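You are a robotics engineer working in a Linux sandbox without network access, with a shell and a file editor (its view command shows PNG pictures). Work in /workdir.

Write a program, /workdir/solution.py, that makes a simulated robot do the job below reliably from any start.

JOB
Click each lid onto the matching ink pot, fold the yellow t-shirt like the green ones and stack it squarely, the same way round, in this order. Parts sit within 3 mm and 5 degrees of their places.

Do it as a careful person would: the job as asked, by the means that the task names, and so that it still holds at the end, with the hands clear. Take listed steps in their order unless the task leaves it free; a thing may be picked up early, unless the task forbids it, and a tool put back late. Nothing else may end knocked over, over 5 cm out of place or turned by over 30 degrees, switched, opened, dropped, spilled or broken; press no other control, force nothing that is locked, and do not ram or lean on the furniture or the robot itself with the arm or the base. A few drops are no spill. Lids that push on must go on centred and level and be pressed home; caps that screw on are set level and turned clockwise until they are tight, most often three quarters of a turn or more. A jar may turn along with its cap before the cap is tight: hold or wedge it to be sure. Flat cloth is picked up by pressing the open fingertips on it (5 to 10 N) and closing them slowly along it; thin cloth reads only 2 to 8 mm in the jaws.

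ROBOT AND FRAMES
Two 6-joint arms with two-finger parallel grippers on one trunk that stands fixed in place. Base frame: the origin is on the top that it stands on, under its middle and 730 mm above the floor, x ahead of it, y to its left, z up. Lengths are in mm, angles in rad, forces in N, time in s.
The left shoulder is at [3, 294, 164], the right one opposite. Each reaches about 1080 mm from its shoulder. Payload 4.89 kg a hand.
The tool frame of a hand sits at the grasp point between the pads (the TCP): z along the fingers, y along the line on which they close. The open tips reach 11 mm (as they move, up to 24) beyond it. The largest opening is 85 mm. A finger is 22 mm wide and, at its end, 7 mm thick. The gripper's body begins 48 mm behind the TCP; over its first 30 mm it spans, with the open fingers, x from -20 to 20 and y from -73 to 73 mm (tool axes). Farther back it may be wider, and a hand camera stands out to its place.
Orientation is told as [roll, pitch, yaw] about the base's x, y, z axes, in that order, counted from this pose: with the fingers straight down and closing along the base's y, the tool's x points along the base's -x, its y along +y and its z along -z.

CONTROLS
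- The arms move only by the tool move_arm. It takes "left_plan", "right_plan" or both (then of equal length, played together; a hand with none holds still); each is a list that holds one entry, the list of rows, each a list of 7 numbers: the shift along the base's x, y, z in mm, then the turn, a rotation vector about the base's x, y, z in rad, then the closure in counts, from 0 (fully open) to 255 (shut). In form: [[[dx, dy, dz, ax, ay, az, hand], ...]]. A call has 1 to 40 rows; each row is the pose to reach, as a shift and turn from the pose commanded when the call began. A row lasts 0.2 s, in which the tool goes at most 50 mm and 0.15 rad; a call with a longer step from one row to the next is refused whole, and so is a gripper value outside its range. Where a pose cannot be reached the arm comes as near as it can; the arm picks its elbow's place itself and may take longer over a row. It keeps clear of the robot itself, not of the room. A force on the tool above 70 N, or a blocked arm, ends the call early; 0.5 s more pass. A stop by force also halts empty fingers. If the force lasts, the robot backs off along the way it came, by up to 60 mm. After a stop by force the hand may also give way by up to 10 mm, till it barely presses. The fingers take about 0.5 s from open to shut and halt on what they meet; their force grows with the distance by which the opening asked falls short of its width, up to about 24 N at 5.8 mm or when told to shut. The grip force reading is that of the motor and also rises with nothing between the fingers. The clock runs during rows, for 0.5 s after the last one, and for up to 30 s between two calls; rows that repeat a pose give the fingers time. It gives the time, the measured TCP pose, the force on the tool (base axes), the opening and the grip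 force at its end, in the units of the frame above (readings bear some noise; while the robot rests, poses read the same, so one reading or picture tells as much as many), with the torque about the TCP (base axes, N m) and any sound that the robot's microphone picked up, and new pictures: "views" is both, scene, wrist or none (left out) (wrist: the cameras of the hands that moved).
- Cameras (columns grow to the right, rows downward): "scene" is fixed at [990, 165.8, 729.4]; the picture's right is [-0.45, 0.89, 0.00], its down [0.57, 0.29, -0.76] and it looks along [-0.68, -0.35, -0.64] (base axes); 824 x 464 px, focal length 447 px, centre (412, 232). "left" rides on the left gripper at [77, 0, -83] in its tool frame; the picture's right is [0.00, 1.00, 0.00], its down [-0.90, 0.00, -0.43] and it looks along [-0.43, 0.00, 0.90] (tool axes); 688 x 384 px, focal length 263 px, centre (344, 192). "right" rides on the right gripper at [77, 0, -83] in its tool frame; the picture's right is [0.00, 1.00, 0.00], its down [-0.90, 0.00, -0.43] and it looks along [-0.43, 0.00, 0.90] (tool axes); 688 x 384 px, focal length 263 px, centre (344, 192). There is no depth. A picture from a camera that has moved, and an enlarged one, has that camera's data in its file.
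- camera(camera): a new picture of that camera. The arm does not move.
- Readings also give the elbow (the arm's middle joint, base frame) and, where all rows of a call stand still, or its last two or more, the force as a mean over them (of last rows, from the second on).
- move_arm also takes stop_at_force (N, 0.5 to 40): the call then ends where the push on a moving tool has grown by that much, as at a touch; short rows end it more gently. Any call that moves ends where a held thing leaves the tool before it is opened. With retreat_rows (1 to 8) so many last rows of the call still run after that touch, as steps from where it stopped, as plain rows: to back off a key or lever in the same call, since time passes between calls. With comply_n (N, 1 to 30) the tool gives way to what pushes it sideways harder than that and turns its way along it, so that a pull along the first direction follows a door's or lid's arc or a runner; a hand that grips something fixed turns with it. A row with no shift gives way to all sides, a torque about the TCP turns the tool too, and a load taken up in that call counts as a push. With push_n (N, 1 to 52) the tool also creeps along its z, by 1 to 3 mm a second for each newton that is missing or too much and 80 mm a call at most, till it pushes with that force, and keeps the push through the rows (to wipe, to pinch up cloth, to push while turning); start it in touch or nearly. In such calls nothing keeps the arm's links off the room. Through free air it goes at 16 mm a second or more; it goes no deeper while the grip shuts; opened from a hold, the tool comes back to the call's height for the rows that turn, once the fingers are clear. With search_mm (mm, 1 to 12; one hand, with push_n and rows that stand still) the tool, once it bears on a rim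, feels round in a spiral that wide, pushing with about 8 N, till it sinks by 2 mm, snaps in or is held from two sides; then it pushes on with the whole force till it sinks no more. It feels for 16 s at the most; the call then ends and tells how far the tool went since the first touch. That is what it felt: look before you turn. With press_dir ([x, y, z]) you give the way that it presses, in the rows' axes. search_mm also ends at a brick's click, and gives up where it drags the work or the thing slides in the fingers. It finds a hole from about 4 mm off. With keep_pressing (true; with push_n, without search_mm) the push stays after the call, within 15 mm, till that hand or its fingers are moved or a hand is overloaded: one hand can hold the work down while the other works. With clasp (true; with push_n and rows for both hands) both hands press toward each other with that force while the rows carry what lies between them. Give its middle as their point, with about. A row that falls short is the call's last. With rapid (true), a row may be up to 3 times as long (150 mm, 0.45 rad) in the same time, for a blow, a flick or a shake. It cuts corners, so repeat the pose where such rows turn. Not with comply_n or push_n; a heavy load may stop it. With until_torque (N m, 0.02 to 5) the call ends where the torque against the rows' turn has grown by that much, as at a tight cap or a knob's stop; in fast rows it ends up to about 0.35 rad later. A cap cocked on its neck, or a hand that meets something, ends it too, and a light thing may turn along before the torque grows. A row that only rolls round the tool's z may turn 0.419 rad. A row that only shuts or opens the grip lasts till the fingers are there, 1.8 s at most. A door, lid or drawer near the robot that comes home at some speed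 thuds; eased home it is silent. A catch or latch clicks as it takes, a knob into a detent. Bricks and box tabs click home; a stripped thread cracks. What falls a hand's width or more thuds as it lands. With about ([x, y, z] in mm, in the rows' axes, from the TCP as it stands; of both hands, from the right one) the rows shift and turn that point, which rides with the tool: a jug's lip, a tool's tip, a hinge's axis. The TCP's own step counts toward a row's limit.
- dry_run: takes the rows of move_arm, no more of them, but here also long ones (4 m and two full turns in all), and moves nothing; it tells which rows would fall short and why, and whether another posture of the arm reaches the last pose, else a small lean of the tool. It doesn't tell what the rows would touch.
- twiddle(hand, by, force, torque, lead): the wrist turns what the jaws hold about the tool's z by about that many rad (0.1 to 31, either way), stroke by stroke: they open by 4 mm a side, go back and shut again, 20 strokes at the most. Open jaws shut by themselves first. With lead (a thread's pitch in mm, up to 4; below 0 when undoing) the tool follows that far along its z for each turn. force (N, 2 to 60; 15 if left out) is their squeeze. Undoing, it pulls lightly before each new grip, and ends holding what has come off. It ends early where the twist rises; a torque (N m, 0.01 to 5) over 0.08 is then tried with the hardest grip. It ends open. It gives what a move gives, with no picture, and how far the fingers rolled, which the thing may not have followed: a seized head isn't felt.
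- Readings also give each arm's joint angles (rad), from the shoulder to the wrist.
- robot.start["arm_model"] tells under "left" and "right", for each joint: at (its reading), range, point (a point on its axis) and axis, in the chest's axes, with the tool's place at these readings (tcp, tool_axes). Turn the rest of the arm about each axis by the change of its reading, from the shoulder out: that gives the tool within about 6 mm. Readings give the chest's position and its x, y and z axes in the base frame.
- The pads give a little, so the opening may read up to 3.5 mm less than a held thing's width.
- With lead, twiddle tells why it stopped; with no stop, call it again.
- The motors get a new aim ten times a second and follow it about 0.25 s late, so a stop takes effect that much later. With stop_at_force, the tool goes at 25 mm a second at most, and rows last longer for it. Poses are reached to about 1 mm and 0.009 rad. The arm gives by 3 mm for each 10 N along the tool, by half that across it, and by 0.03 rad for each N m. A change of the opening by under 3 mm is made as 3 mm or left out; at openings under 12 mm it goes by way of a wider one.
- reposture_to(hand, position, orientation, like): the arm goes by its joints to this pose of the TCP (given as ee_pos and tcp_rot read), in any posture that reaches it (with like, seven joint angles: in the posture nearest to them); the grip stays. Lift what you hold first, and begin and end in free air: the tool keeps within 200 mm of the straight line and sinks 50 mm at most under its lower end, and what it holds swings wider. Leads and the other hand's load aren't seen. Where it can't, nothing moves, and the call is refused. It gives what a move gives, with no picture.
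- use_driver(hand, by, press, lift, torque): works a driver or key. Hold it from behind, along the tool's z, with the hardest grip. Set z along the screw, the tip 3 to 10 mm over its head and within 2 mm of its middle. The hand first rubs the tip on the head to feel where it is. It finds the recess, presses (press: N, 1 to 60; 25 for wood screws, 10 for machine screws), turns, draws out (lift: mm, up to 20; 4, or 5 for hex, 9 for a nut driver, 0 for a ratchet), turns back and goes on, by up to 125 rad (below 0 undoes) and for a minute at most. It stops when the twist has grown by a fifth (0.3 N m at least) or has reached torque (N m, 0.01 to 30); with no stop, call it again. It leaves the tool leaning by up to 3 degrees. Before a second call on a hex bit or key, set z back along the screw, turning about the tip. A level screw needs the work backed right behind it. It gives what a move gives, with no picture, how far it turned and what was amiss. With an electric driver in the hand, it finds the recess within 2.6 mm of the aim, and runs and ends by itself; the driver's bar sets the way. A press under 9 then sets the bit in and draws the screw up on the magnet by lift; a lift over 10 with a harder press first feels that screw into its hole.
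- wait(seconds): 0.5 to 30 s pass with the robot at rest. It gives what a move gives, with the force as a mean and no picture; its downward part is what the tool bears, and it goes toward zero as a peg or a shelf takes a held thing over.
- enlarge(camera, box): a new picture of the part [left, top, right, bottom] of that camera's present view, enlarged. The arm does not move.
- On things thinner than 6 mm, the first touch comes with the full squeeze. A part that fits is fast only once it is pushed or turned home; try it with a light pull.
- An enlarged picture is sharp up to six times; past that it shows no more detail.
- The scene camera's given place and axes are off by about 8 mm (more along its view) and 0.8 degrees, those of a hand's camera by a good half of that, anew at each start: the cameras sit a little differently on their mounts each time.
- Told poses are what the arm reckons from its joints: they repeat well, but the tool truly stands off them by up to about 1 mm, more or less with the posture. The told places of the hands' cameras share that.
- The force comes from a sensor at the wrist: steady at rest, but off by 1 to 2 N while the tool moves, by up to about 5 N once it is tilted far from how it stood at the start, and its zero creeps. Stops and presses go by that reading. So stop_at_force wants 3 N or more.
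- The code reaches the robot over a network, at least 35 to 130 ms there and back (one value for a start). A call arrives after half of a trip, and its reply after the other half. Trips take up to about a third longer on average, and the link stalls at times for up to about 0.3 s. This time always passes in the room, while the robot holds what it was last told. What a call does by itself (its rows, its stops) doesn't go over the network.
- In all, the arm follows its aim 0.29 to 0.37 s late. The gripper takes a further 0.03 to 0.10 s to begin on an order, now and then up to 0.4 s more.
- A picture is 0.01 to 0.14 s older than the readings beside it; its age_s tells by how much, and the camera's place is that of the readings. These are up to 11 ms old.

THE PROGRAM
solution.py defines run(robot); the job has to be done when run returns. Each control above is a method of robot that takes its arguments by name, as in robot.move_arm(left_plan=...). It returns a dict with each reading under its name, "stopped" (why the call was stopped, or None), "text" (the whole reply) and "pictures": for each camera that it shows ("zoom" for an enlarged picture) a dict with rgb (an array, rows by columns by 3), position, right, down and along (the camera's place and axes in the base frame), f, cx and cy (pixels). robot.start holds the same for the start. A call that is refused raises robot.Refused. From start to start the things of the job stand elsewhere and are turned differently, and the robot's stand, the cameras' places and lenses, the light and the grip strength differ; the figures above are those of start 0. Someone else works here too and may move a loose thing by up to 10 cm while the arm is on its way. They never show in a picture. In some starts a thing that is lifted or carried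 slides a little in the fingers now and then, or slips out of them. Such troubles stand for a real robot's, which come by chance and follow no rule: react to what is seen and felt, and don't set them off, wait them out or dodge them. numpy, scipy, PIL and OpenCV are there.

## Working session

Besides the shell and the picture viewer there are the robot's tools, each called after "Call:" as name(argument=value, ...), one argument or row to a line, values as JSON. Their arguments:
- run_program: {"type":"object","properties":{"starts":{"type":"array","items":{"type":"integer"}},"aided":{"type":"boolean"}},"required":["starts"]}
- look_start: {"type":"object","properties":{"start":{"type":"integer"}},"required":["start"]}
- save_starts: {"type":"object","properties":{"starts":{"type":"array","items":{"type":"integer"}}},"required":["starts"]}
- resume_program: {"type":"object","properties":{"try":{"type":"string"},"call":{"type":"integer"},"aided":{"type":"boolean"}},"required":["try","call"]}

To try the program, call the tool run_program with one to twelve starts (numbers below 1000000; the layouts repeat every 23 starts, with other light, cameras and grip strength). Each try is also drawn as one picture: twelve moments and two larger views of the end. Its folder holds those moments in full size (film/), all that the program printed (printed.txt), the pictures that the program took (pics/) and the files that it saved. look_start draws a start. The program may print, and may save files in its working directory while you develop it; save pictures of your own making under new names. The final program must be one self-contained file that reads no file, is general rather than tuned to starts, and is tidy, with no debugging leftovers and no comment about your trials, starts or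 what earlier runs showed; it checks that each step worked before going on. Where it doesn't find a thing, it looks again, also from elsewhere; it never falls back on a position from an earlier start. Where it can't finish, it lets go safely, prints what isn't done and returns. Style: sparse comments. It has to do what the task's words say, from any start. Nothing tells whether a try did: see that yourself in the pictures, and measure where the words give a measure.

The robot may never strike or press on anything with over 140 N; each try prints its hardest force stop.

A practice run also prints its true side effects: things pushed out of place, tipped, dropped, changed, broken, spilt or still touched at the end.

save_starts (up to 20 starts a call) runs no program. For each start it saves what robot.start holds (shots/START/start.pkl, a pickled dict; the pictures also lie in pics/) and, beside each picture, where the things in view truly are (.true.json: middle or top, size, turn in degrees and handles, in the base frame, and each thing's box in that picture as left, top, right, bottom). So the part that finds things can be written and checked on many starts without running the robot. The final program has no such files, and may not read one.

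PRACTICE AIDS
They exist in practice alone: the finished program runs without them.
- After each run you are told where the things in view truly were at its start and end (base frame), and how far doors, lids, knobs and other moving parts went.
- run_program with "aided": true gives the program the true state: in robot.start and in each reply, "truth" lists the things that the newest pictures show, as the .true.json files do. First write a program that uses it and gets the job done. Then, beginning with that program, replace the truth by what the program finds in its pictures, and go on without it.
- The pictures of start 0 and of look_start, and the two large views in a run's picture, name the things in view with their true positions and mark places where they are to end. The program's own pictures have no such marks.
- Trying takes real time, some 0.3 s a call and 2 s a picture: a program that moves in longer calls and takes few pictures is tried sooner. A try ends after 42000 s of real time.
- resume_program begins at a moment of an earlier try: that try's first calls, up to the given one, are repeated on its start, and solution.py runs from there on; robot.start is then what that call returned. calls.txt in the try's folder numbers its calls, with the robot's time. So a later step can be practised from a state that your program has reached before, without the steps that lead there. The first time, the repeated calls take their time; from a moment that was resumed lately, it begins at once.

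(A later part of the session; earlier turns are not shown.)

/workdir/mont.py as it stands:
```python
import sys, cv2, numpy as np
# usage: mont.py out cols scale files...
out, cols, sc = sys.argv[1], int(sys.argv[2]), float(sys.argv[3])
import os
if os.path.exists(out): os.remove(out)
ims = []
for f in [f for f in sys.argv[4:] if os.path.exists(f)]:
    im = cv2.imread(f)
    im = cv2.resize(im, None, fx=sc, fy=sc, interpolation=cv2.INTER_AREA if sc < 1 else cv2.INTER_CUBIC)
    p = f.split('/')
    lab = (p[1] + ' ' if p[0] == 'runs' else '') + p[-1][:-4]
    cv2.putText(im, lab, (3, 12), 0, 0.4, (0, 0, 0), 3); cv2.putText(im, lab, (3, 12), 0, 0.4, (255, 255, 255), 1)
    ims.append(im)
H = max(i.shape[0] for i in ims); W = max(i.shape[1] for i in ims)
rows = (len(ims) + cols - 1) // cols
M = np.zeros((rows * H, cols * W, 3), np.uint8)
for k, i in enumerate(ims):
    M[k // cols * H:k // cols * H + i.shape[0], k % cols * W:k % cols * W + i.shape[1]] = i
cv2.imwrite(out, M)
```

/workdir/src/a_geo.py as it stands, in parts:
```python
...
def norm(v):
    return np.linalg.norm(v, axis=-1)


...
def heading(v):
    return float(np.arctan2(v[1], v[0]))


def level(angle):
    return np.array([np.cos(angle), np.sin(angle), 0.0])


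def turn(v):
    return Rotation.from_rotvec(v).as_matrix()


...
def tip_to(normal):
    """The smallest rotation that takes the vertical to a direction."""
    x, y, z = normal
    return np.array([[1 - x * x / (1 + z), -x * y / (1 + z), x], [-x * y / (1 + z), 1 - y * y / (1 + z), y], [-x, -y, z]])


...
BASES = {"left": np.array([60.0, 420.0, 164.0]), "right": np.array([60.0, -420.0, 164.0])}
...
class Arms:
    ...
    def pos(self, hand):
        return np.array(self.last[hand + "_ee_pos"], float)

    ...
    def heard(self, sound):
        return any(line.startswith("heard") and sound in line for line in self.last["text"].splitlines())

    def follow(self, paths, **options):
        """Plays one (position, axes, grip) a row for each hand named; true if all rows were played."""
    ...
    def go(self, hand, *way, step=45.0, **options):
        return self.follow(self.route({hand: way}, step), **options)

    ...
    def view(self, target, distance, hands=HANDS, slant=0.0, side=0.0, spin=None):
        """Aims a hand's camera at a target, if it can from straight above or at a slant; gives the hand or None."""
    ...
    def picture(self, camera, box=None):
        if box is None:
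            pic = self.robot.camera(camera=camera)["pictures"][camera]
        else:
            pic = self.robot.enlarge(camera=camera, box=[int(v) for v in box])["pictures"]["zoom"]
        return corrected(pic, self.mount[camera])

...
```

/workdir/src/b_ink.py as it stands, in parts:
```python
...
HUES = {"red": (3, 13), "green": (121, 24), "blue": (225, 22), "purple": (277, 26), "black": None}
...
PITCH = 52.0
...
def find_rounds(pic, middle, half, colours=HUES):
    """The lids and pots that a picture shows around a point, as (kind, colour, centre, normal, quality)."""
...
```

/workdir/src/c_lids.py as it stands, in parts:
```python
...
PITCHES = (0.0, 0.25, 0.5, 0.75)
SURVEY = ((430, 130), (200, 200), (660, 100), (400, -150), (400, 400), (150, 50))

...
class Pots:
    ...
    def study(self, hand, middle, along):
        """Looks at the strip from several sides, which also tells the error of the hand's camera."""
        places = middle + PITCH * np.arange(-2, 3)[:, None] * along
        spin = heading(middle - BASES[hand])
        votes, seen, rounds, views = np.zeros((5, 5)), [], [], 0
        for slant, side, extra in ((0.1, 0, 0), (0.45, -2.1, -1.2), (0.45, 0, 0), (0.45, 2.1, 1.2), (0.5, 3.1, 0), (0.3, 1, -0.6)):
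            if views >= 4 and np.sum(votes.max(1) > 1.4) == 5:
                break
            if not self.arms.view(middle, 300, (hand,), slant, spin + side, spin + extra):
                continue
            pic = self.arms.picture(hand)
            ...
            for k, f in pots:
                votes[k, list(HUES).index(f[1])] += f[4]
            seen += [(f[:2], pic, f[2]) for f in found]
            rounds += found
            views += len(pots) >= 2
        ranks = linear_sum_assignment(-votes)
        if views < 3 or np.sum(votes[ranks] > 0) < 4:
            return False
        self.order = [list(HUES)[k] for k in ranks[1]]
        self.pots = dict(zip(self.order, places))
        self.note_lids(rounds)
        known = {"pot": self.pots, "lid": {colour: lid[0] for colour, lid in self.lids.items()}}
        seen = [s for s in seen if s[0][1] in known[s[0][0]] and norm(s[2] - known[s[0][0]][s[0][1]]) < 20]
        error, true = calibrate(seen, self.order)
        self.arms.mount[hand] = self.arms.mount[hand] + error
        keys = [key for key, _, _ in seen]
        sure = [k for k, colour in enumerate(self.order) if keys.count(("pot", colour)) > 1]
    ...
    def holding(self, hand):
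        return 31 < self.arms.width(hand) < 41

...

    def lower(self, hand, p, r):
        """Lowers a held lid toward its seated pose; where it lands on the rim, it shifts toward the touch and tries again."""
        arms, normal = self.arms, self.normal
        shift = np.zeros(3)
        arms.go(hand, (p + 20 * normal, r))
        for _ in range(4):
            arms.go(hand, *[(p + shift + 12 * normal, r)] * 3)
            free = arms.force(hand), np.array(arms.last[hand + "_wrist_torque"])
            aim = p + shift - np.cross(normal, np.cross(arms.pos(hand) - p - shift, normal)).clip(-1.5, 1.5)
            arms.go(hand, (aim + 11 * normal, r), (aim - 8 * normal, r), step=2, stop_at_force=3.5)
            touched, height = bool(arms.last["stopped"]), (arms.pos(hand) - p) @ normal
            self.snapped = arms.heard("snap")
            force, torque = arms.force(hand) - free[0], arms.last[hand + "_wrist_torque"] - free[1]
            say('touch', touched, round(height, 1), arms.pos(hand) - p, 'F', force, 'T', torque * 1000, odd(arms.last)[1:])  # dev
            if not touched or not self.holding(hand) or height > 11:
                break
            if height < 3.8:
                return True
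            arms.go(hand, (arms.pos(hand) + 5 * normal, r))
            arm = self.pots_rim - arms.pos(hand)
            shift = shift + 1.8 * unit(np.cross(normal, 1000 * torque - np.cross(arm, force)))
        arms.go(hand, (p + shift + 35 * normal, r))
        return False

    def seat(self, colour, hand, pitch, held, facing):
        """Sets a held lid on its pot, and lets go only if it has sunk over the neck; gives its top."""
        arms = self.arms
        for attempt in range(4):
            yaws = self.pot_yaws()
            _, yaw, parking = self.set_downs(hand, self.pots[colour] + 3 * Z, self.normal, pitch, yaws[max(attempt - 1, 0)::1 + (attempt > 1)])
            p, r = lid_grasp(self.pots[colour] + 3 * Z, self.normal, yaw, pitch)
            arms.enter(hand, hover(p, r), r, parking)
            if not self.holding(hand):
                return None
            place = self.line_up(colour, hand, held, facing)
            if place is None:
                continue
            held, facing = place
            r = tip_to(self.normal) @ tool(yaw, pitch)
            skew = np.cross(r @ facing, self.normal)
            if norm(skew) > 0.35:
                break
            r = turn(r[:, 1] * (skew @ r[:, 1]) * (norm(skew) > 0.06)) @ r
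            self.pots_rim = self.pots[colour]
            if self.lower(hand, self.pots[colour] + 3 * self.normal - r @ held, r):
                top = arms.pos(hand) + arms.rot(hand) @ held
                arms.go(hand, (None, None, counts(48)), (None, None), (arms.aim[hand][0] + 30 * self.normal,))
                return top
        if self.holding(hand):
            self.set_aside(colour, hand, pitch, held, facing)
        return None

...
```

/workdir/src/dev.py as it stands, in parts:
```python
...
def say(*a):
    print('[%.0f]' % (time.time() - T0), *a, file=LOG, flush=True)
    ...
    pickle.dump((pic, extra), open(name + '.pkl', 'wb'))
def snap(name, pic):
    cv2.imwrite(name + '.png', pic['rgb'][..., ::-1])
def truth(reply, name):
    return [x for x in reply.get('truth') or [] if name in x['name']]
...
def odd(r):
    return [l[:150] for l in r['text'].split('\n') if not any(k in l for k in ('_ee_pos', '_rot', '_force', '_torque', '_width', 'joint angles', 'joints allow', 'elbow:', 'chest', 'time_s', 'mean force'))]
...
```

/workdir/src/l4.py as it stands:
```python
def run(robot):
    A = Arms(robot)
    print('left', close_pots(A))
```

View /workdir/tmp/m.png

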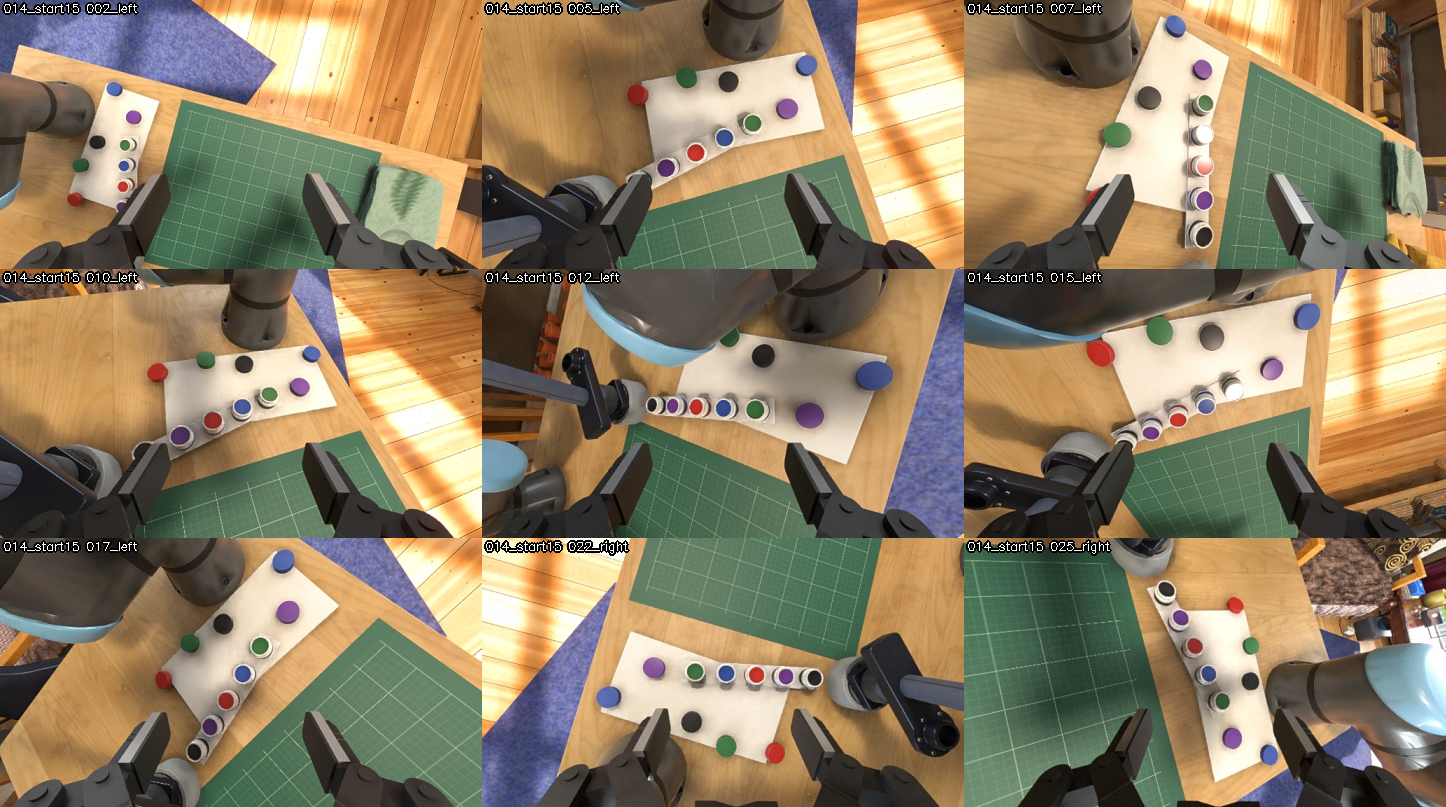

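```bash
cd /workdir; python - <<'E'
s=open('src/c_lids.py').read()
a=s.index('        places = middle + PITCH * np.arange(-2, 3)'); b=s.index('        self.order = [list(HUES)[k]')
s=s[:a]+'''        slots = middle + PITCH * np.arange(-4, 5)[:, None] * along
        spin = heading(middle - BASES[hand])
        votes, row, seen, rounds, views = np.zeros((9, 5)), slice(2, 7), [], [], 0
        for slant, side, extra in STUDY:
            if views >= 4 and np.all(votes[row].max(1) > 1.4):
                break
            if not self.arms.view(slots[row][2], 300, (hand,), slant, spin + side, spin + extra):
                continue
            pic = self.arms.picture(hand)
            found = [f for f in find_rounds(pic, middle, (300, 300)) if f[4] > 0.7]
            pots = [(norm(slots - f[2]).argmin(), f) for f in found if f[0] == "pot" and norm(slots - f[2]).min() < 20]
            for k, f in pots:
                votes[k, list(HUES).index(f[1])] += f[4]
            seen += [(f[:2], pic, f[2]) for f in found]
            rounds += found
            views += len(pots) >= 2
            row = max((slice(k, k + 5) for k in (2, 1, 3, 0, 4)), key=lambda part: votes[part].max(0).sum())
        places, ranks = slots[row], linear_sum_assignment(-votes[row])
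        if views < 3 or np.any(votes[row][ranks] == 0):
            return False
'''+s[b:]
s=s.replace("SURVEY = (","STUDY = ((0.1, 0, 0), (0.45, -2.1, -1.2), (0.45, 0, 0), (0.45, 2.1, 1.2), (0.5, 3.1, 0), (0.3, 1, -0.6), (0.3, -1, 2), (0.2, 2, -2))\nSURVEY = (")
a=s.index('    def lower(self'); b=s.index('    def seat(self')
s=s[:a]+'''    def lower(self, hand, p, r, held):
        """Lowers a held lid toward its seated pose; on the rim it rocks a little, and then tries beside it."""
        arms, normal = self.arms, self.normal
        rim = 6.8
        arms.go(hand, (p + 20 * normal, r))
        for shift in ((0, 0), (0, 2), (0, -2), (2, 0), (-2, 0)):
            aim = p + np.cross(normal, np.cross(r @ [*shift, 0], normal))
            arms.go(hand, *[(aim + (rim + 5) * normal, r)] * 3)
            aim = aim - np.cross(normal, np.cross(arms.pos(hand) - aim, normal)).clip(-1.5, 1.5)
            arms.go(hand, (aim + (rim + 4) * normal, r), (aim - 8 * normal, r), step=2, stop_at_force=3.5)
            self.snapped = arms.heard("snap")
            height = (arms.pos(hand) - p) @ normal
            say('touch', shift, round(height, 1), odd(arms.last)[1:])  # dev
            if not arms.last["stopped"] or not self.holding(hand) or height > 12:
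                break
            rim = max(rim, height)
            if height > rim - 4.8:
                mouth = r @ held - 10 * normal
                rocks = [turn(0.07 * (k < 14) * tip_to(normal) @ level(k * np.pi / 4)) for k in range(16)]
                arms.follow({hand: [(arms.aim[hand][0] + mouth - rock @ mouth, rock @ r, 255) for rock in rocks]},
                            push_n=6, press_dir=(-normal).tolist())
                self.snapped |= arms.heard("snap")
                height = (arms.pos(hand) - p) @ normal
                say('rocked', round(height, 1), odd(arms.last))  # dev
            if self.snapped or height < rim - 4 and self.holding(hand):
                return True
            arms.go(hand, (arms.pos(hand) + (rim + 5 - height) * normal, r))
        arms.go(hand, (p + 35 * normal, r))
        return False

'''+s[b:]
s=s.replace("""            self.pots_rim = self.pots[colour]
""","").replace("self.normal - r @ held, r):","self.normal - r @ held, r, held):")
s=s.replace("(norm(skew) > 0.06)","(norm(skew) > 0.04)").replace("for attempt in range(4):\n            yaws","for attempt in range(3):\n            yaws").replace("yaws[max(attempt - 1, 0)::1 + (attempt > 1)]","yaws[attempt // 2::1 + attempt // 2]")
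open('src/c_lids.py','w').write(s)
s=open('src/dev.py').read()
s=s.replace("def snap(name, pic):\n    cv2","def snap(name, pic):\n    return\n    cv2")
open('src/dev.py','w').write(s)
E
cat src/a_geo.py src/b_ink.py src/c_lids.py src/dev.py src/l4.py > solution.py
cat > lsum.py <<'E'
import sys,glob,re
for d in sorted(glob.glob('runs/%s_start*'%sys.argv[1]),key=lambda d:int(d.split('start')[1])):
    o=[]
    for l in open(d+'/log.txt'):
        w=l.split()
        if w[1]=='lid': o.append('L%s'%('' if float(re.findall(r'([\d.]+) err',l)[0])>=0.47 and w[2]==w[3] else '?'))
        elif w[1]=='picked': o.append(w[2][0]+('' if 31<float(re.findall(r'\] ([\d.-]+) \[',l)[0])<41 else '!miss'))
        elif w[1]=='seat': o.append('S'+w[2][:3]+('' if float(re.findall(r'([\d.]+) lid',l)[0])>=0.6 else '?'))
        elif w[1]=='touch': o.append('t'+re.findall(r'\) ([\d.-]+) ',l)[0])
        elif w[1]=='rocked': o.append('k'+w[2])
        elif w[1]=='press': o.append('P|' if 'snap' in l else 'p')
    print(d.split('start')[1],' '.join(o))
E
```

```text
(no output)
```

Call:
run_program(
  starts=[15,13,5,16,21,22,14,19],
)

```text
start 15: the program ran to its end; ended at 265 s after 145 calls; force stops 0; side effects: none; picture: runs/016_start15/film.png
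truly, at the start (base frame, mm): ink pot strip middle [112.0, 166.0, 21.0], turned 147.0 degrees; green pot lid middle [27.0, 272.0, 11.0], turned 141.0 degrees; blue pot lid middle [205.0, 402.0, 11.0], turned 142.0 degrees; red pot lid middle [-32.0, 202.0, 9.0], turned 62.0 degrees; purple pot lid middle [212.0, 312.0, 11.0], turned 51.0 degrees; black pot lid middle [96.0, 303.0, 11.0], turned 131.0 degrees; yellow t-shirt middle [479.0, -420.0, 33.0], its own corners (two of the hem, then the upper outer ends) [[442.0, -453.0, 1.0], [477.0, -398.0, 1.0], [507.0, -338.0, 1.0], [480.0, -495.0, 1.0]], the middle of its top edge [498.0, -381.0, 39.0], 18% lying open; folded green t-shirt middle [684.0, -250.0, 31.0], turned 136.0 degrees; folded green t-shirt middle [687.0, -251.0, 10.0], turned 133.0 degrees
truly, at the end (base frame, mm): ink pot strip middle [113.0, 167.0, 21.0], turned 147.0 degrees; green pot lid middle [170.0, 254.0, 33.0], turned 156.0 degrees; blue pot lid middle [141.0, 210.0, 33.0], turned 68.0 degrees; red pot lid middle [113.0, 167.0, 33.0], turned 87.0 degrees; purple pot lid middle [85.0, 123.0, 33.0], turned -176.0 degrees; black pot lid middle [96.0, 303.0, 11.0], turned 131.0 degrees; yellow t-shirt middle [479.0, -420.0, 33.0], its own corners (two of the hem, then the upper outer ends) [[442.0, -453.0, 1.0], [477.0, -398.0, 1.0], [507.0, -338.0, 1.0], [480.0, -495.0, 1.0]], the middle of its top edge [498.0, -381.0, 39.0], 18% lying open; inking mat middle [124.0, 271.0, 3.0], turned 131.0 degrees
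left ['black']

start 13: the program ran to its end; ended at 232 s after 123 calls; force stops 0; side effects: none; picture: runs/016_start13/film.png
truly, at the start (base frame, mm): ink pot strip middle [527.0, 63.0, 21.0], turned 80.0 degrees; green pot lid middle [478.0, 179.0, 11.0], turned 126.0 degrees; blue pot lid middle [725.0, 151.0, 9.0], turned 110.0 degrees; red pot lid middle [410.0, 188.0, 11.0], turned -160.0 degrees; purple pot lid middle [644.0, 187.0, 11.0], turned -167.0 degrees; black pot lid middle [570.0, 181.0, 11.0], turned -73.0 degrees; yellow t-shirt middle [301.0, -618.0, 33.0], its own corners (two of the hem, then the upper outer ends) [[252.0, -607.0, 1.0], [317.0, -603.0, 1.0], [383.0, -591.0, 1.0], [241.0, -663.0, 1.0]], the middle of its top edge [343.0, -610.0, 40.0], 18% lying open; folded green t-shirt middle [610.0, -588.0, 31.0], turned 94.0 degrees; inking mat middle [560.0, 142.0, 3.0], turned 90.0 degrees; folded green t-shirt middle [609.0, -594.0, 10.0], turned 92.0 degrees
truly, at the end (base frame, mm): ink pot strip middle [528.0, 60.0, 20.0], turned 81.0 degrees; green pot lid middle [631.0, 42.0, 30.0], turned 130.0 degrees; blue pot lid middle [579.0, 50.0, 31.0], turned 98.0 degrees; red pot lid middle [528.0, 59.0, 32.0], turned -172.0 degrees; purple pot lid middle [477.0, 67.0, 34.0], turned -163.0 degrees; black pot lid middle [425.0, 75.0, 35.0], turned -82.0 degrees; yellow t-shirt middle [301.0, -618.0, 33.0], its own corners (two of the hem, then the upper outer ends) [[252.0, -607.0, 1.0], [317.0, -603.0, 1.0], [383.0, -591.0, 1.0], [241.0, -663.0, 1.0]], the middle of its top edge [343.0, -610.0, 40.0], 18% lying open; inking mat middle [560.0, 142.0, 3.0], turned 90.0 degrees
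left []

start 5: the program ran to its end; ended at 234 s after 132 calls; force stops 0; side effects: none; picture: runs/016_start5/film.png
truly, at the start (base frame, mm): ink pot strip middle [185.0, 65.0, 21.0], turned 101.0 degrees; green pot lid middle [116.0, 165.0, 11.0], turned 132.0 degrees; blue pot lid middle [282.0, 303.0, 11.0], turned -77.0 degrees; red pot lid middle [25.0, 129.0, 9.0], turned 70.0 degrees; purple pot lid middle [204.0, 292.0, 11.0], turned 81.0 degrees; black pot lid middle [162.0, 207.0, 11.0], turned 132.0 degrees; yellow t-shirt middle [544.0, -538.0, 33.0], its own corners (two of the hem, then the upper outer ends) [[512.0, -577.0, 1.0], [538.0, -517.0, 1.0], [558.0, -452.0, 1.0], [557.0, -612.0, 1.0]], the middle of its top edge [556.0, -496.0, 40.0], 18% lying open; folded green t-shirt middle [735.0, -296.0, 31.0], turned 135.0 degrees; folded green t-shirt middle [738.0, -296.0, 10.0], turned 132.0 degrees
truly, at the end (base frame, mm): ink pot strip middle [198.0, 61.0, 20.0], turned 103.0 degrees; green pot lid middle [300.0, 84.0, 29.0], turned 131.0 degrees; blue pot lid middle [249.0, 72.0, 31.0], turned -92.0 degrees; red pot lid middle [198.0, 61.0, 32.0], turned 54.0 degrees; purple pot lid middle [148.0, 49.0, 34.0], turned 146.0 degrees; black pot lid middle [97.0, 38.0, 36.0], turned 129.0 degrees; yellow t-shirt middle [544.0, -538.0, 33.0], its own corners (two of the hem, then the upper outer ends) [[512.0, -577.0, 1.0], [538.0, -517.0, 1.0], [558.0, -452.0, 1.0], [557.0, -612.0, 1.0]], the middle of its top edge [556.0, -496.0, 40.0], 18% lying open; inking mat middle [192.0, 177.0, 3.0], turned 132.0 degrees
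left ['red']

start 16: the program ran to its end; ended at 243 s after 128 calls; force stops 0; side effects: none; picture: runs/016_start16/film.png
truly, at the start (base frame, mm): ink pot strip middle [143.0, 140.0, 21.0], turned -44.0 degrees; green pot lid middle [111.0, 244.0, 11.0], turned 133.0 degrees; blue pot lid middle [283.0, 392.0, 9.0], turned -90.0 degrees; red pot lid middle [53.0, 160.0, 9.0], turned -131.0 degrees; purple pot lid middle [209.0, 375.0, 11.0], turned -48.0 degrees; black pot lid middle [296.0, 305.0, 11.0], turned 112.0 degrees; yellow t-shirt middle [550.0, -485.0, 33.0], its own corners (two of the hem, then the upper outer ends) [[514.0, -519.0, 1.0], [547.0, -463.0, 1.0], [575.0, -402.0, 1.0], [553.0, -560.0, 1.0]], the middle of its top edge [568.0, -446.0, 40.0], 18% lying open; folded green t-shirt middle [744.0, -221.0, 31.0], turned 142.0 degrees; folded green t-shirt middle [750.0, -226.0, 10.0], turned 139.0 degrees
truly, at the end (base frame, mm): ink pot strip middle [146.0, 140.0, 21.0], turned -44.0 degrees; green pot lid middle [74.0, 66.0, 33.0], turned -77.0 degrees; blue pot lid middle [110.0, 103.0, 33.0], turned -103.0 degrees; red pot lid middle [146.0, 140.0, 33.0], turned -129.0 degrees; purple pot lid middle [183.0, 177.0, 33.0], turned 41.0 degrees; black pot lid middle [219.0, 215.0, 33.0], turned 61.0 degrees; yellow t-shirt middle [550.0, -485.0, 33.0], its own corners (two of the hem, then the upper outer ends) [[514.0, -519.0, 1.0], [547.0, -463.0, 1.0], [575.0, -402.0, 1.0], [553.0, -560.0, 1.0]], the middle of its top edge [568.0, -446.0, 40.0], 18% lying open; inking mat middle [186.0, 257.0, 3.0], turned 133.0 degrees
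left []

start 21: the program ran to its end; ended at 218 s after 114 calls; force stops 0; side effects: none; picture: runs/016_start21/film.png
truly, at the start (base frame, mm): ink pot strip middle [577.0, 72.0, 21.0], turned -107.0 degrees; green pot lid middle [454.0, 165.0, 10.0], turned 73.0 degrees; blue pot lid middle [766.0, 206.0, 11.0], turned 75.0 degrees; red pot lid middle [493.0, 220.0, 11.0], turned 93.0 degrees; purple pot lid middle [681.0, 169.0, 11.0], turned -56.0 degrees; black pot lid middle [614.0, 186.0, 11.0], turned 91.0 degrees; yellow t-shirt middle [360.0, -625.0, 33.0], its own corners (two of the hem, then the upper outer ends) [[310.0, -618.0, 1.0], [375.0, -609.0, 1.0], [440.0, -592.0, 1.0], [304.0, -675.0, 1.0]], the middle of its top edge [402.0, -614.0, 40.0], 19% lying open; inking mat middle [614.0, 144.0, 3.0], turned 91.0 degrees; folded green t-shirt middle [670.0, -615.0, 31.0], turned 88.0 degrees
truly, at the end (base frame, mm): ink pot strip middle [577.0, 63.0, 20.0], turned -100.0 degrees; green pot lid middle [474.0, 79.0, 35.0], turned 58.0 degrees; blue pot lid middle [526.0, 70.0, 34.0], turned 26.0 degrees; red pot lid middle [577.0, 61.0, 33.0], turned 167.0 degrees; purple pot lid middle [628.0, 52.0, 31.0], turned -57.0 degrees; black pot lid middle [679.0, 43.0, 30.0], turned 88.0 degrees; yellow t-shirt middle [360.0, -625.0, 33.0], its own corners (two of the hem, then the upper outer ends) [[310.0, -618.0, 1.0], [375.0, -609.0, 1.0], [440.0, -592.0, 1.0], [304.0, -675.0, 1.0]], the middle of its top edge [402.0, -614.0, 40.0], 19% lying open; inking mat middle [615.0, 144.0, 3.0], turned 91.0 degrees
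left []

start 22: the program ran to its end; ended at 203 s after 110 calls; force stops 0; side effects: none; picture: runs/016_start22/film.png
truly, at the start (base frame, mm): ink pot strip middle [675.0, 71.0, 21.0], turned 94.0 degrees; green pot lid middle [470.0, 73.0, 10.0], turned -93.0 degrees; blue pot lid middle [753.0, 210.0, 10.0], turned 44.0 degrees; red pot lid middle [537.0, 198.0, 11.0], turned -166.0 degrees; purple pot lid middle [680.0, 164.0, 11.0], turned -64.0 degrees; black pot lid middle [487.0, 135.0, 11.0], turned 73.0 degrees; yellow t-shirt middle [357.0, -609.0, 33.0], its own corners (two of the hem, then the upper outer ends) [[319.0, -577.0, 1.0], [378.0, -603.0, 1.0], [442.0, -623.0, 1.0], [283.0, -621.0, 1.0]], the middle of its top edge [398.0, -621.0, 40.0], 19% lying open; inking mat middle [623.0, 132.0, 3.0], turned 89.0 degrees
truly, at the end (base frame, mm): ink pot strip middle [678.0, 71.0, 21.0], turned 94.0 degrees; green pot lid middle [782.0, 78.0, 33.0], turned -104.0 degrees; blue pot lid middle [730.0, 75.0, 33.0], turned -41.0 degrees; red pot lid middle [678.0, 71.0, 33.0], turned -162.0 degrees; purple pot lid middle [626.0, 67.0, 33.0], turned -60.0 degrees; black pot lid middle [574.0, 63.0, 33.0], turned 78.0 degrees; yellow t-shirt middle [357.0, -609.0, 33.0], its own corners (two of the hem, then the upper outer ends) [[319.0, -577.0, 1.0], [378.0, -603.0, 1.0], [442.0, -623.0, 1.0], [283.0, -621.0, 1.0]], the middle of its top edge [398.0, -621.0, 40.0], 19% lying open; inking mat middle [624.0, 132.0, 3.0], turned 89.0 degrees
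left []

start 14: the program ran to its end; ended at 212 s after 119 calls; force stops 0; side effects: none; picture: runs/016_start14/film.png
truly, at the start (base frame, mm): ink pot strip middle [669.0, 67.0, 19.0], turned 75.0 degrees; green pot lid middle [563.0, 225.0, 11.0], turned 81.0 degrees; blue pot lid middle [638.0, 158.0, 11.0], turned 83.0 degrees; red pot lid middle [459.0, 219.0, 9.0], turned 145.0 degrees; purple pot lid middle [687.0, 205.0, 11.0], turned 81.0 degrees; black pot lid middle [625.0, 215.0, 11.0], turned 81.0 degrees; yellow t-shirt middle [358.0, -644.0, 33.0], its own corners (two of the hem, then the upper outer ends) [[312.0, -626.0, 1.0], [377.0, -632.0, 1.0], [444.0, -631.0, 1.0], [292.0, -679.0, 1.0]], the middle of its top edge [402.0, -643.0, 40.0], 18% lying open; folded green t-shirt middle [666.0, -616.0, 31.0], turned 98.0 degrees; inking mat middle [618.0, 173.0, 3.0], turned 81.0 degrees; folded green t-shirt middle [666.0, -624.0, 10.0], turned 95.0 degrees
truly, at the end (base frame, mm): ink pot strip middle [673.0, 68.0, 19.0], turned 75.0 degrees; green pot lid middle [773.0, 40.0, 30.0], turned 82.0 degrees; blue pot lid middle [723.0, 54.0, 30.0], turned 88.0 degrees; red pot lid middle [673.0, 67.0, 31.0], turned 146.0 degrees; purple pot lid middle [623.0, 81.0, 32.0], turned 82.0 degrees; black pot lid middle [572.0, 94.0, 32.0], turned 87.0 degrees; yellow t-shirt middle [358.0, -644.0, 33.0], its own corners (two of the hem, then the upper outer ends) [[312.0, -626.0, 1.0], [377.0, -632.0, 1.0], [444.0, -631.0, 1.0], [292.0, -679.0, 1.0]], the middle of its top edge [402.0, -643.0, 40.0], 18% lying open; inking mat middle [619.0, 174.0, 3.0], turned 81.0 degrees
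left []

start 19: the program ran to its end; ended at 212 s after 117 calls; force stops 0; side effects: none; picture: runs/016_start19/film.png
truly, at the start (base frame, mm): ink pot strip middle [393.0, 76.0, 21.0], turned -80.0 degrees; green pot lid middle [488.0, 225.0, 9.0], turned -116.0 degrees; blue pot lid middle [672.0, 122.0, 10.0], turned 66.0 degrees; red pot lid middle [352.0, 210.0, 9.0], turned 179.0 degrees; purple pot lid middle [607.0, 94.0, 11.0], turned 56.0 degrees; black pot lid middle [667.0, 209.0, 9.0], turned -73.0 degrees; yellow t-shirt middle [273.0, -591.0, 33.0], its own corners (two of the hem, then the upper outer ends) [[229.0, -567.0, 1.0], [293.0, -581.0, 1.0], [360.0, -588.0, 1.0], [203.0, -618.0, 1.0]], the middle of its top edge [316.0, -595.0, 39.0], 18% lying open; folded green t-shirt middle [559.0, -629.0, 31.0], turned 95.0 degrees; folded green t-shirt middle [559.0, -635.0, 10.0], turned 92.0 degrees; inking mat middle [510.0, 139.0, 3.0], turned 87.0 degrees
truly, at the end (base frame, mm): ink pot strip middle [401.0, 71.0, 21.0], turned -83.0 degrees; green pot lid middle [298.0, 59.0, 33.0], turned 163.0 degrees; blue pot lid middle [350.0, 65.0, 33.0], turned 75.0 degrees; red pot lid middle [401.0, 71.0, 33.0], turned -173.0 degrees; purple pot lid middle [453.0, 77.0, 33.0], turned 51.0 degrees; black pot lid middle [504.0, 83.0, 33.0], turned -110.0 degrees; yellow t-shirt middle [273.0, -591.0, 33.0], its own corners (two of the hem, then the upper outer ends) [[229.0, -567.0, 1.0], [293.0, -581.0, 1.0], [360.0, -588.0, 1.0], [203.0, -618.0, 1.0]], the middle of its top edge [316.0, -595.0, 39.0], 18% lying open; inking mat middle [511.0, 139.0, 3.0], turned 87.0 degrees
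left []
```

```bash
cd /workdir; python lsum.py 016
```

```text
5 L r Sbla t3.6 k-3.9 P| L L r Spur t-0.9 p p P| L L l Sred t8.7 k1.7 p p p p p p p p L l Sblu t1.8 p p P| L l Sgre t1.4 p p P|
13 L r Sbla t0.5 P| L r Spur t7.2 k5.7 t9.2 k7.8 t6.8 k5.4 t8.5 k-0.1 P| L r Sred t2.0 k1.4 P| L L l Sblu t7.2 k0.9 P| L l Sgre t1.2 P|
14 L r Sgre t2.5 k1.4 P| L r!miss L? L L r Sblu t2.6 k1.9 P| L L L r Sred t2.6 k1.8 P| L r Spur t6.9 k1.6 P| L r Sbla t2.2 k1.5 P|
15 L r!miss L r!miss L r!miss L r!miss L r!miss L r Spur t5.2 k-2.5 P| L L l Sred t2.0 k1.2 P| L l Sblu t0.8 P| L l Sgre t-0.1 P|
16 L L L l!miss L? L L l Sbla t7.8 k1.0 P| L l Spur t1.1 P| L L L l Sred t0.9 P| L L l Sblu t2.5 k1.7 P| L l Sgre t0.2 P|
19 L? L L l Sbla t7.7 k2.4 P| L l Spur t0.4 P| L L l Sred t9.6 k3.3 P| L L l Sblu t9.5 k3.3 P| L L l Sgre t7.0 k-0.4 P|
21 L r Sbla t4.7 k-3.1 P| L r Spur t3.7 k-2.3 P| L L r Sred t0.0 P| L L l Sblu t6.6 k0.9 P| L L L l Sgre t2.7 k0.0 P|
22 L L L r Sgre t-0.1 P| L L L l Sblu t1.4 P| L l Sred t0.9 P| L l Spur t1.3 P| L l Sbla t1.2 P|
```

```bash
cd /workdir; cut -c1-260 runs/016_start15/log.txt | sed -n 3,6p; echo; grep -n "press\|seat\|touch\|rock" runs/016_start5/log.txt | cut -c1-200 | sed -n 5,30p; grep -B1 -A2 "picked" runs/016_start14/log.txt | sed -n 6,10p | cut -c1-200;  head -9 runs/016_start16/log.txt | tail -7| cut -c1-200; python mont.py tmp/m.png 3 0.6 runs/016_start15/film/0[1-3]*.png runs/016_start5/film/0[5-8]*.png; ls runs/016_start5/film
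```

```text
[100] lid black black right [ 96.4 303.3  14.8] 0.9 0.68 err None
[103] picked right [315.  43.] 51.9 ["right hand out of reach, approached as far as the arm can: row 1 (row 1: the arm would meet the robot's body; short by 7.0 mm and 0.0 rad)"]
[107] lid black black right [ 96.3 303.5  15. ] 1.1 0.68 err None
[110] picked right [315.  43.] 51.9 ["right hand out of reach, approached as far as the arm can: row 1 (row 1: the arm would meet the robot's body; short by 7.0 mm and 0.0 rad)"]

12:[137] seat purple rim [ 2.   0.2 -1.1] 5.9 1.0 lid [-1.1 -0.1  2.4] [-3.5  0.1] 0.62 err None None
13:[146] touch (0, 0) -0.9 []
14:[160] press right 0.0 26 [ 0.5 -0.2 -1.3] [-1.6 -6.3 24.1] []
15:[164] press right 0.0 38 [ 0.8  0.8 -1.6] [-2.2 -8.8 36.6] []
16:[168] press right 0.0 50 [ 1.   1.6 -1.8] [-2.9 -8.8 47.2] ['heard: snap']
20:[206] seat red rim [ 2.5  3.2 -2. ] 6.2 1.0 lid [ 0.1 -0.2  0.6] [ 0.9 -2.9] 0.57 err None None
21:[214] touch (0, 0) 8.7 []
22:[227] rocked 1.7 []
23:[239] press left 0.0 26 [ 0.1 -0.1 -1.1] [-3.9  3.7 27.2] []
24:[246] press left 0.0 38 [ 0.8 -0.1 -1.4] [-5.2  3.  37.8] []
25:[252] press left 0.0 50 [ 1.7 -0.6 -1.9] [-6.4  2.3 49.1] []
26:[258] press left 0.0 52 [ 2.3 -0.9 -1.9] [-5.   2.6 54.5] []
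27:[279] press left 0.0 26 [-2.   2.5  1.2] [-3.8  2.1 24.3] []
28:[283] press left 0.0 38 [-1.4  2.4  0.7] [-4.4  1.8 37.5] []
29:[287] press left 0.0 50 [-0.9  1.9 -0.3] [-5.9  4.  48.5] []
30:[292] press left 0.0 52 [-0.3  1.7  0. ] [-4.8  1.4 52.8] []
33:[312] seat blue rim [ 2.3 -1.3 -2.1] 7.0 1.0 lid [0.  0.2 0.3] [-0.6 -1.7] 0.57 err None None
34:[324] touch (0, 0) 1.8 []
35:[336] press left 0.0 26 [ 0.8 -0.  -0.8] [-5.7 -1.3 25.8] []
36:[341] press left 0.0 38 [ 1.3 -0.  -1.1] [-5.2  0.5 39.6] []
37:[345] press left 0.0 50 [ 1.6 -0.3 -1.2] [-6.5  3.3 51. ] ['heard: snap']
40:[365] seat green rim [ 1.7  1.1 -2.4] 7.4 1.0 lid [ 1.7 -0.1  0.3] [-0.9 -1.5] 0.56 err None None
41:[375] touch (0, 0) 1.4 []
42:[385] press left 0.0 26 [ 1.   1.  -1.8] [-4.2  4.6 27.2] []
43:[388] press left 0.0 38 [ 1.7  0.9 -2.1] [-5.  5. 38.] []
44:[391] press left 0.0 50 [ 2.4  0.3 -2.5] [-5.9  3.6 48.9] ['heard: snap']
[129] lid blue blue right [637.7 157.6  16. ] 0.6 0.66 err None
[136] picked right [330.   0.] 0.0 []
[140] lid blue black right [646.4 166.6  16.1] 8.2 0.06 err None
[143] lid blue blue right [576.5 172.2  15.6] 3.8 0.66 err None
[146] lid blue blue right [576.3 173.   16.1] 1.4 0.65 err None
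[76] lid black black right [296.5 305.   16.9] 13.6 0.66 err None
[92] lid black black left [296.6 304.6  16.3] 1.0 0.66 err None
[96] lid black black left [297.  304.6  16.3] 1.6 0.65 err None
[102] picked left [45.  0.] 0.0 []
[106] lid black black left [307.8 296.3  20.1] 21.8 0.1 err None
[109] lid black black left [212.1 300.9  15.8] 2.9 0.68 err None
[115] lid black black left [212.1 302.1  16.9] 3.9 0.67 err None
00_0s.png
01_25s.png
02_40s.png
03_62s.png
04_80s.png
05_91s.png
06_108s.png
07_128s.png
08_152s.png
09_182s.png
10_202s.png
11_234s.png
```

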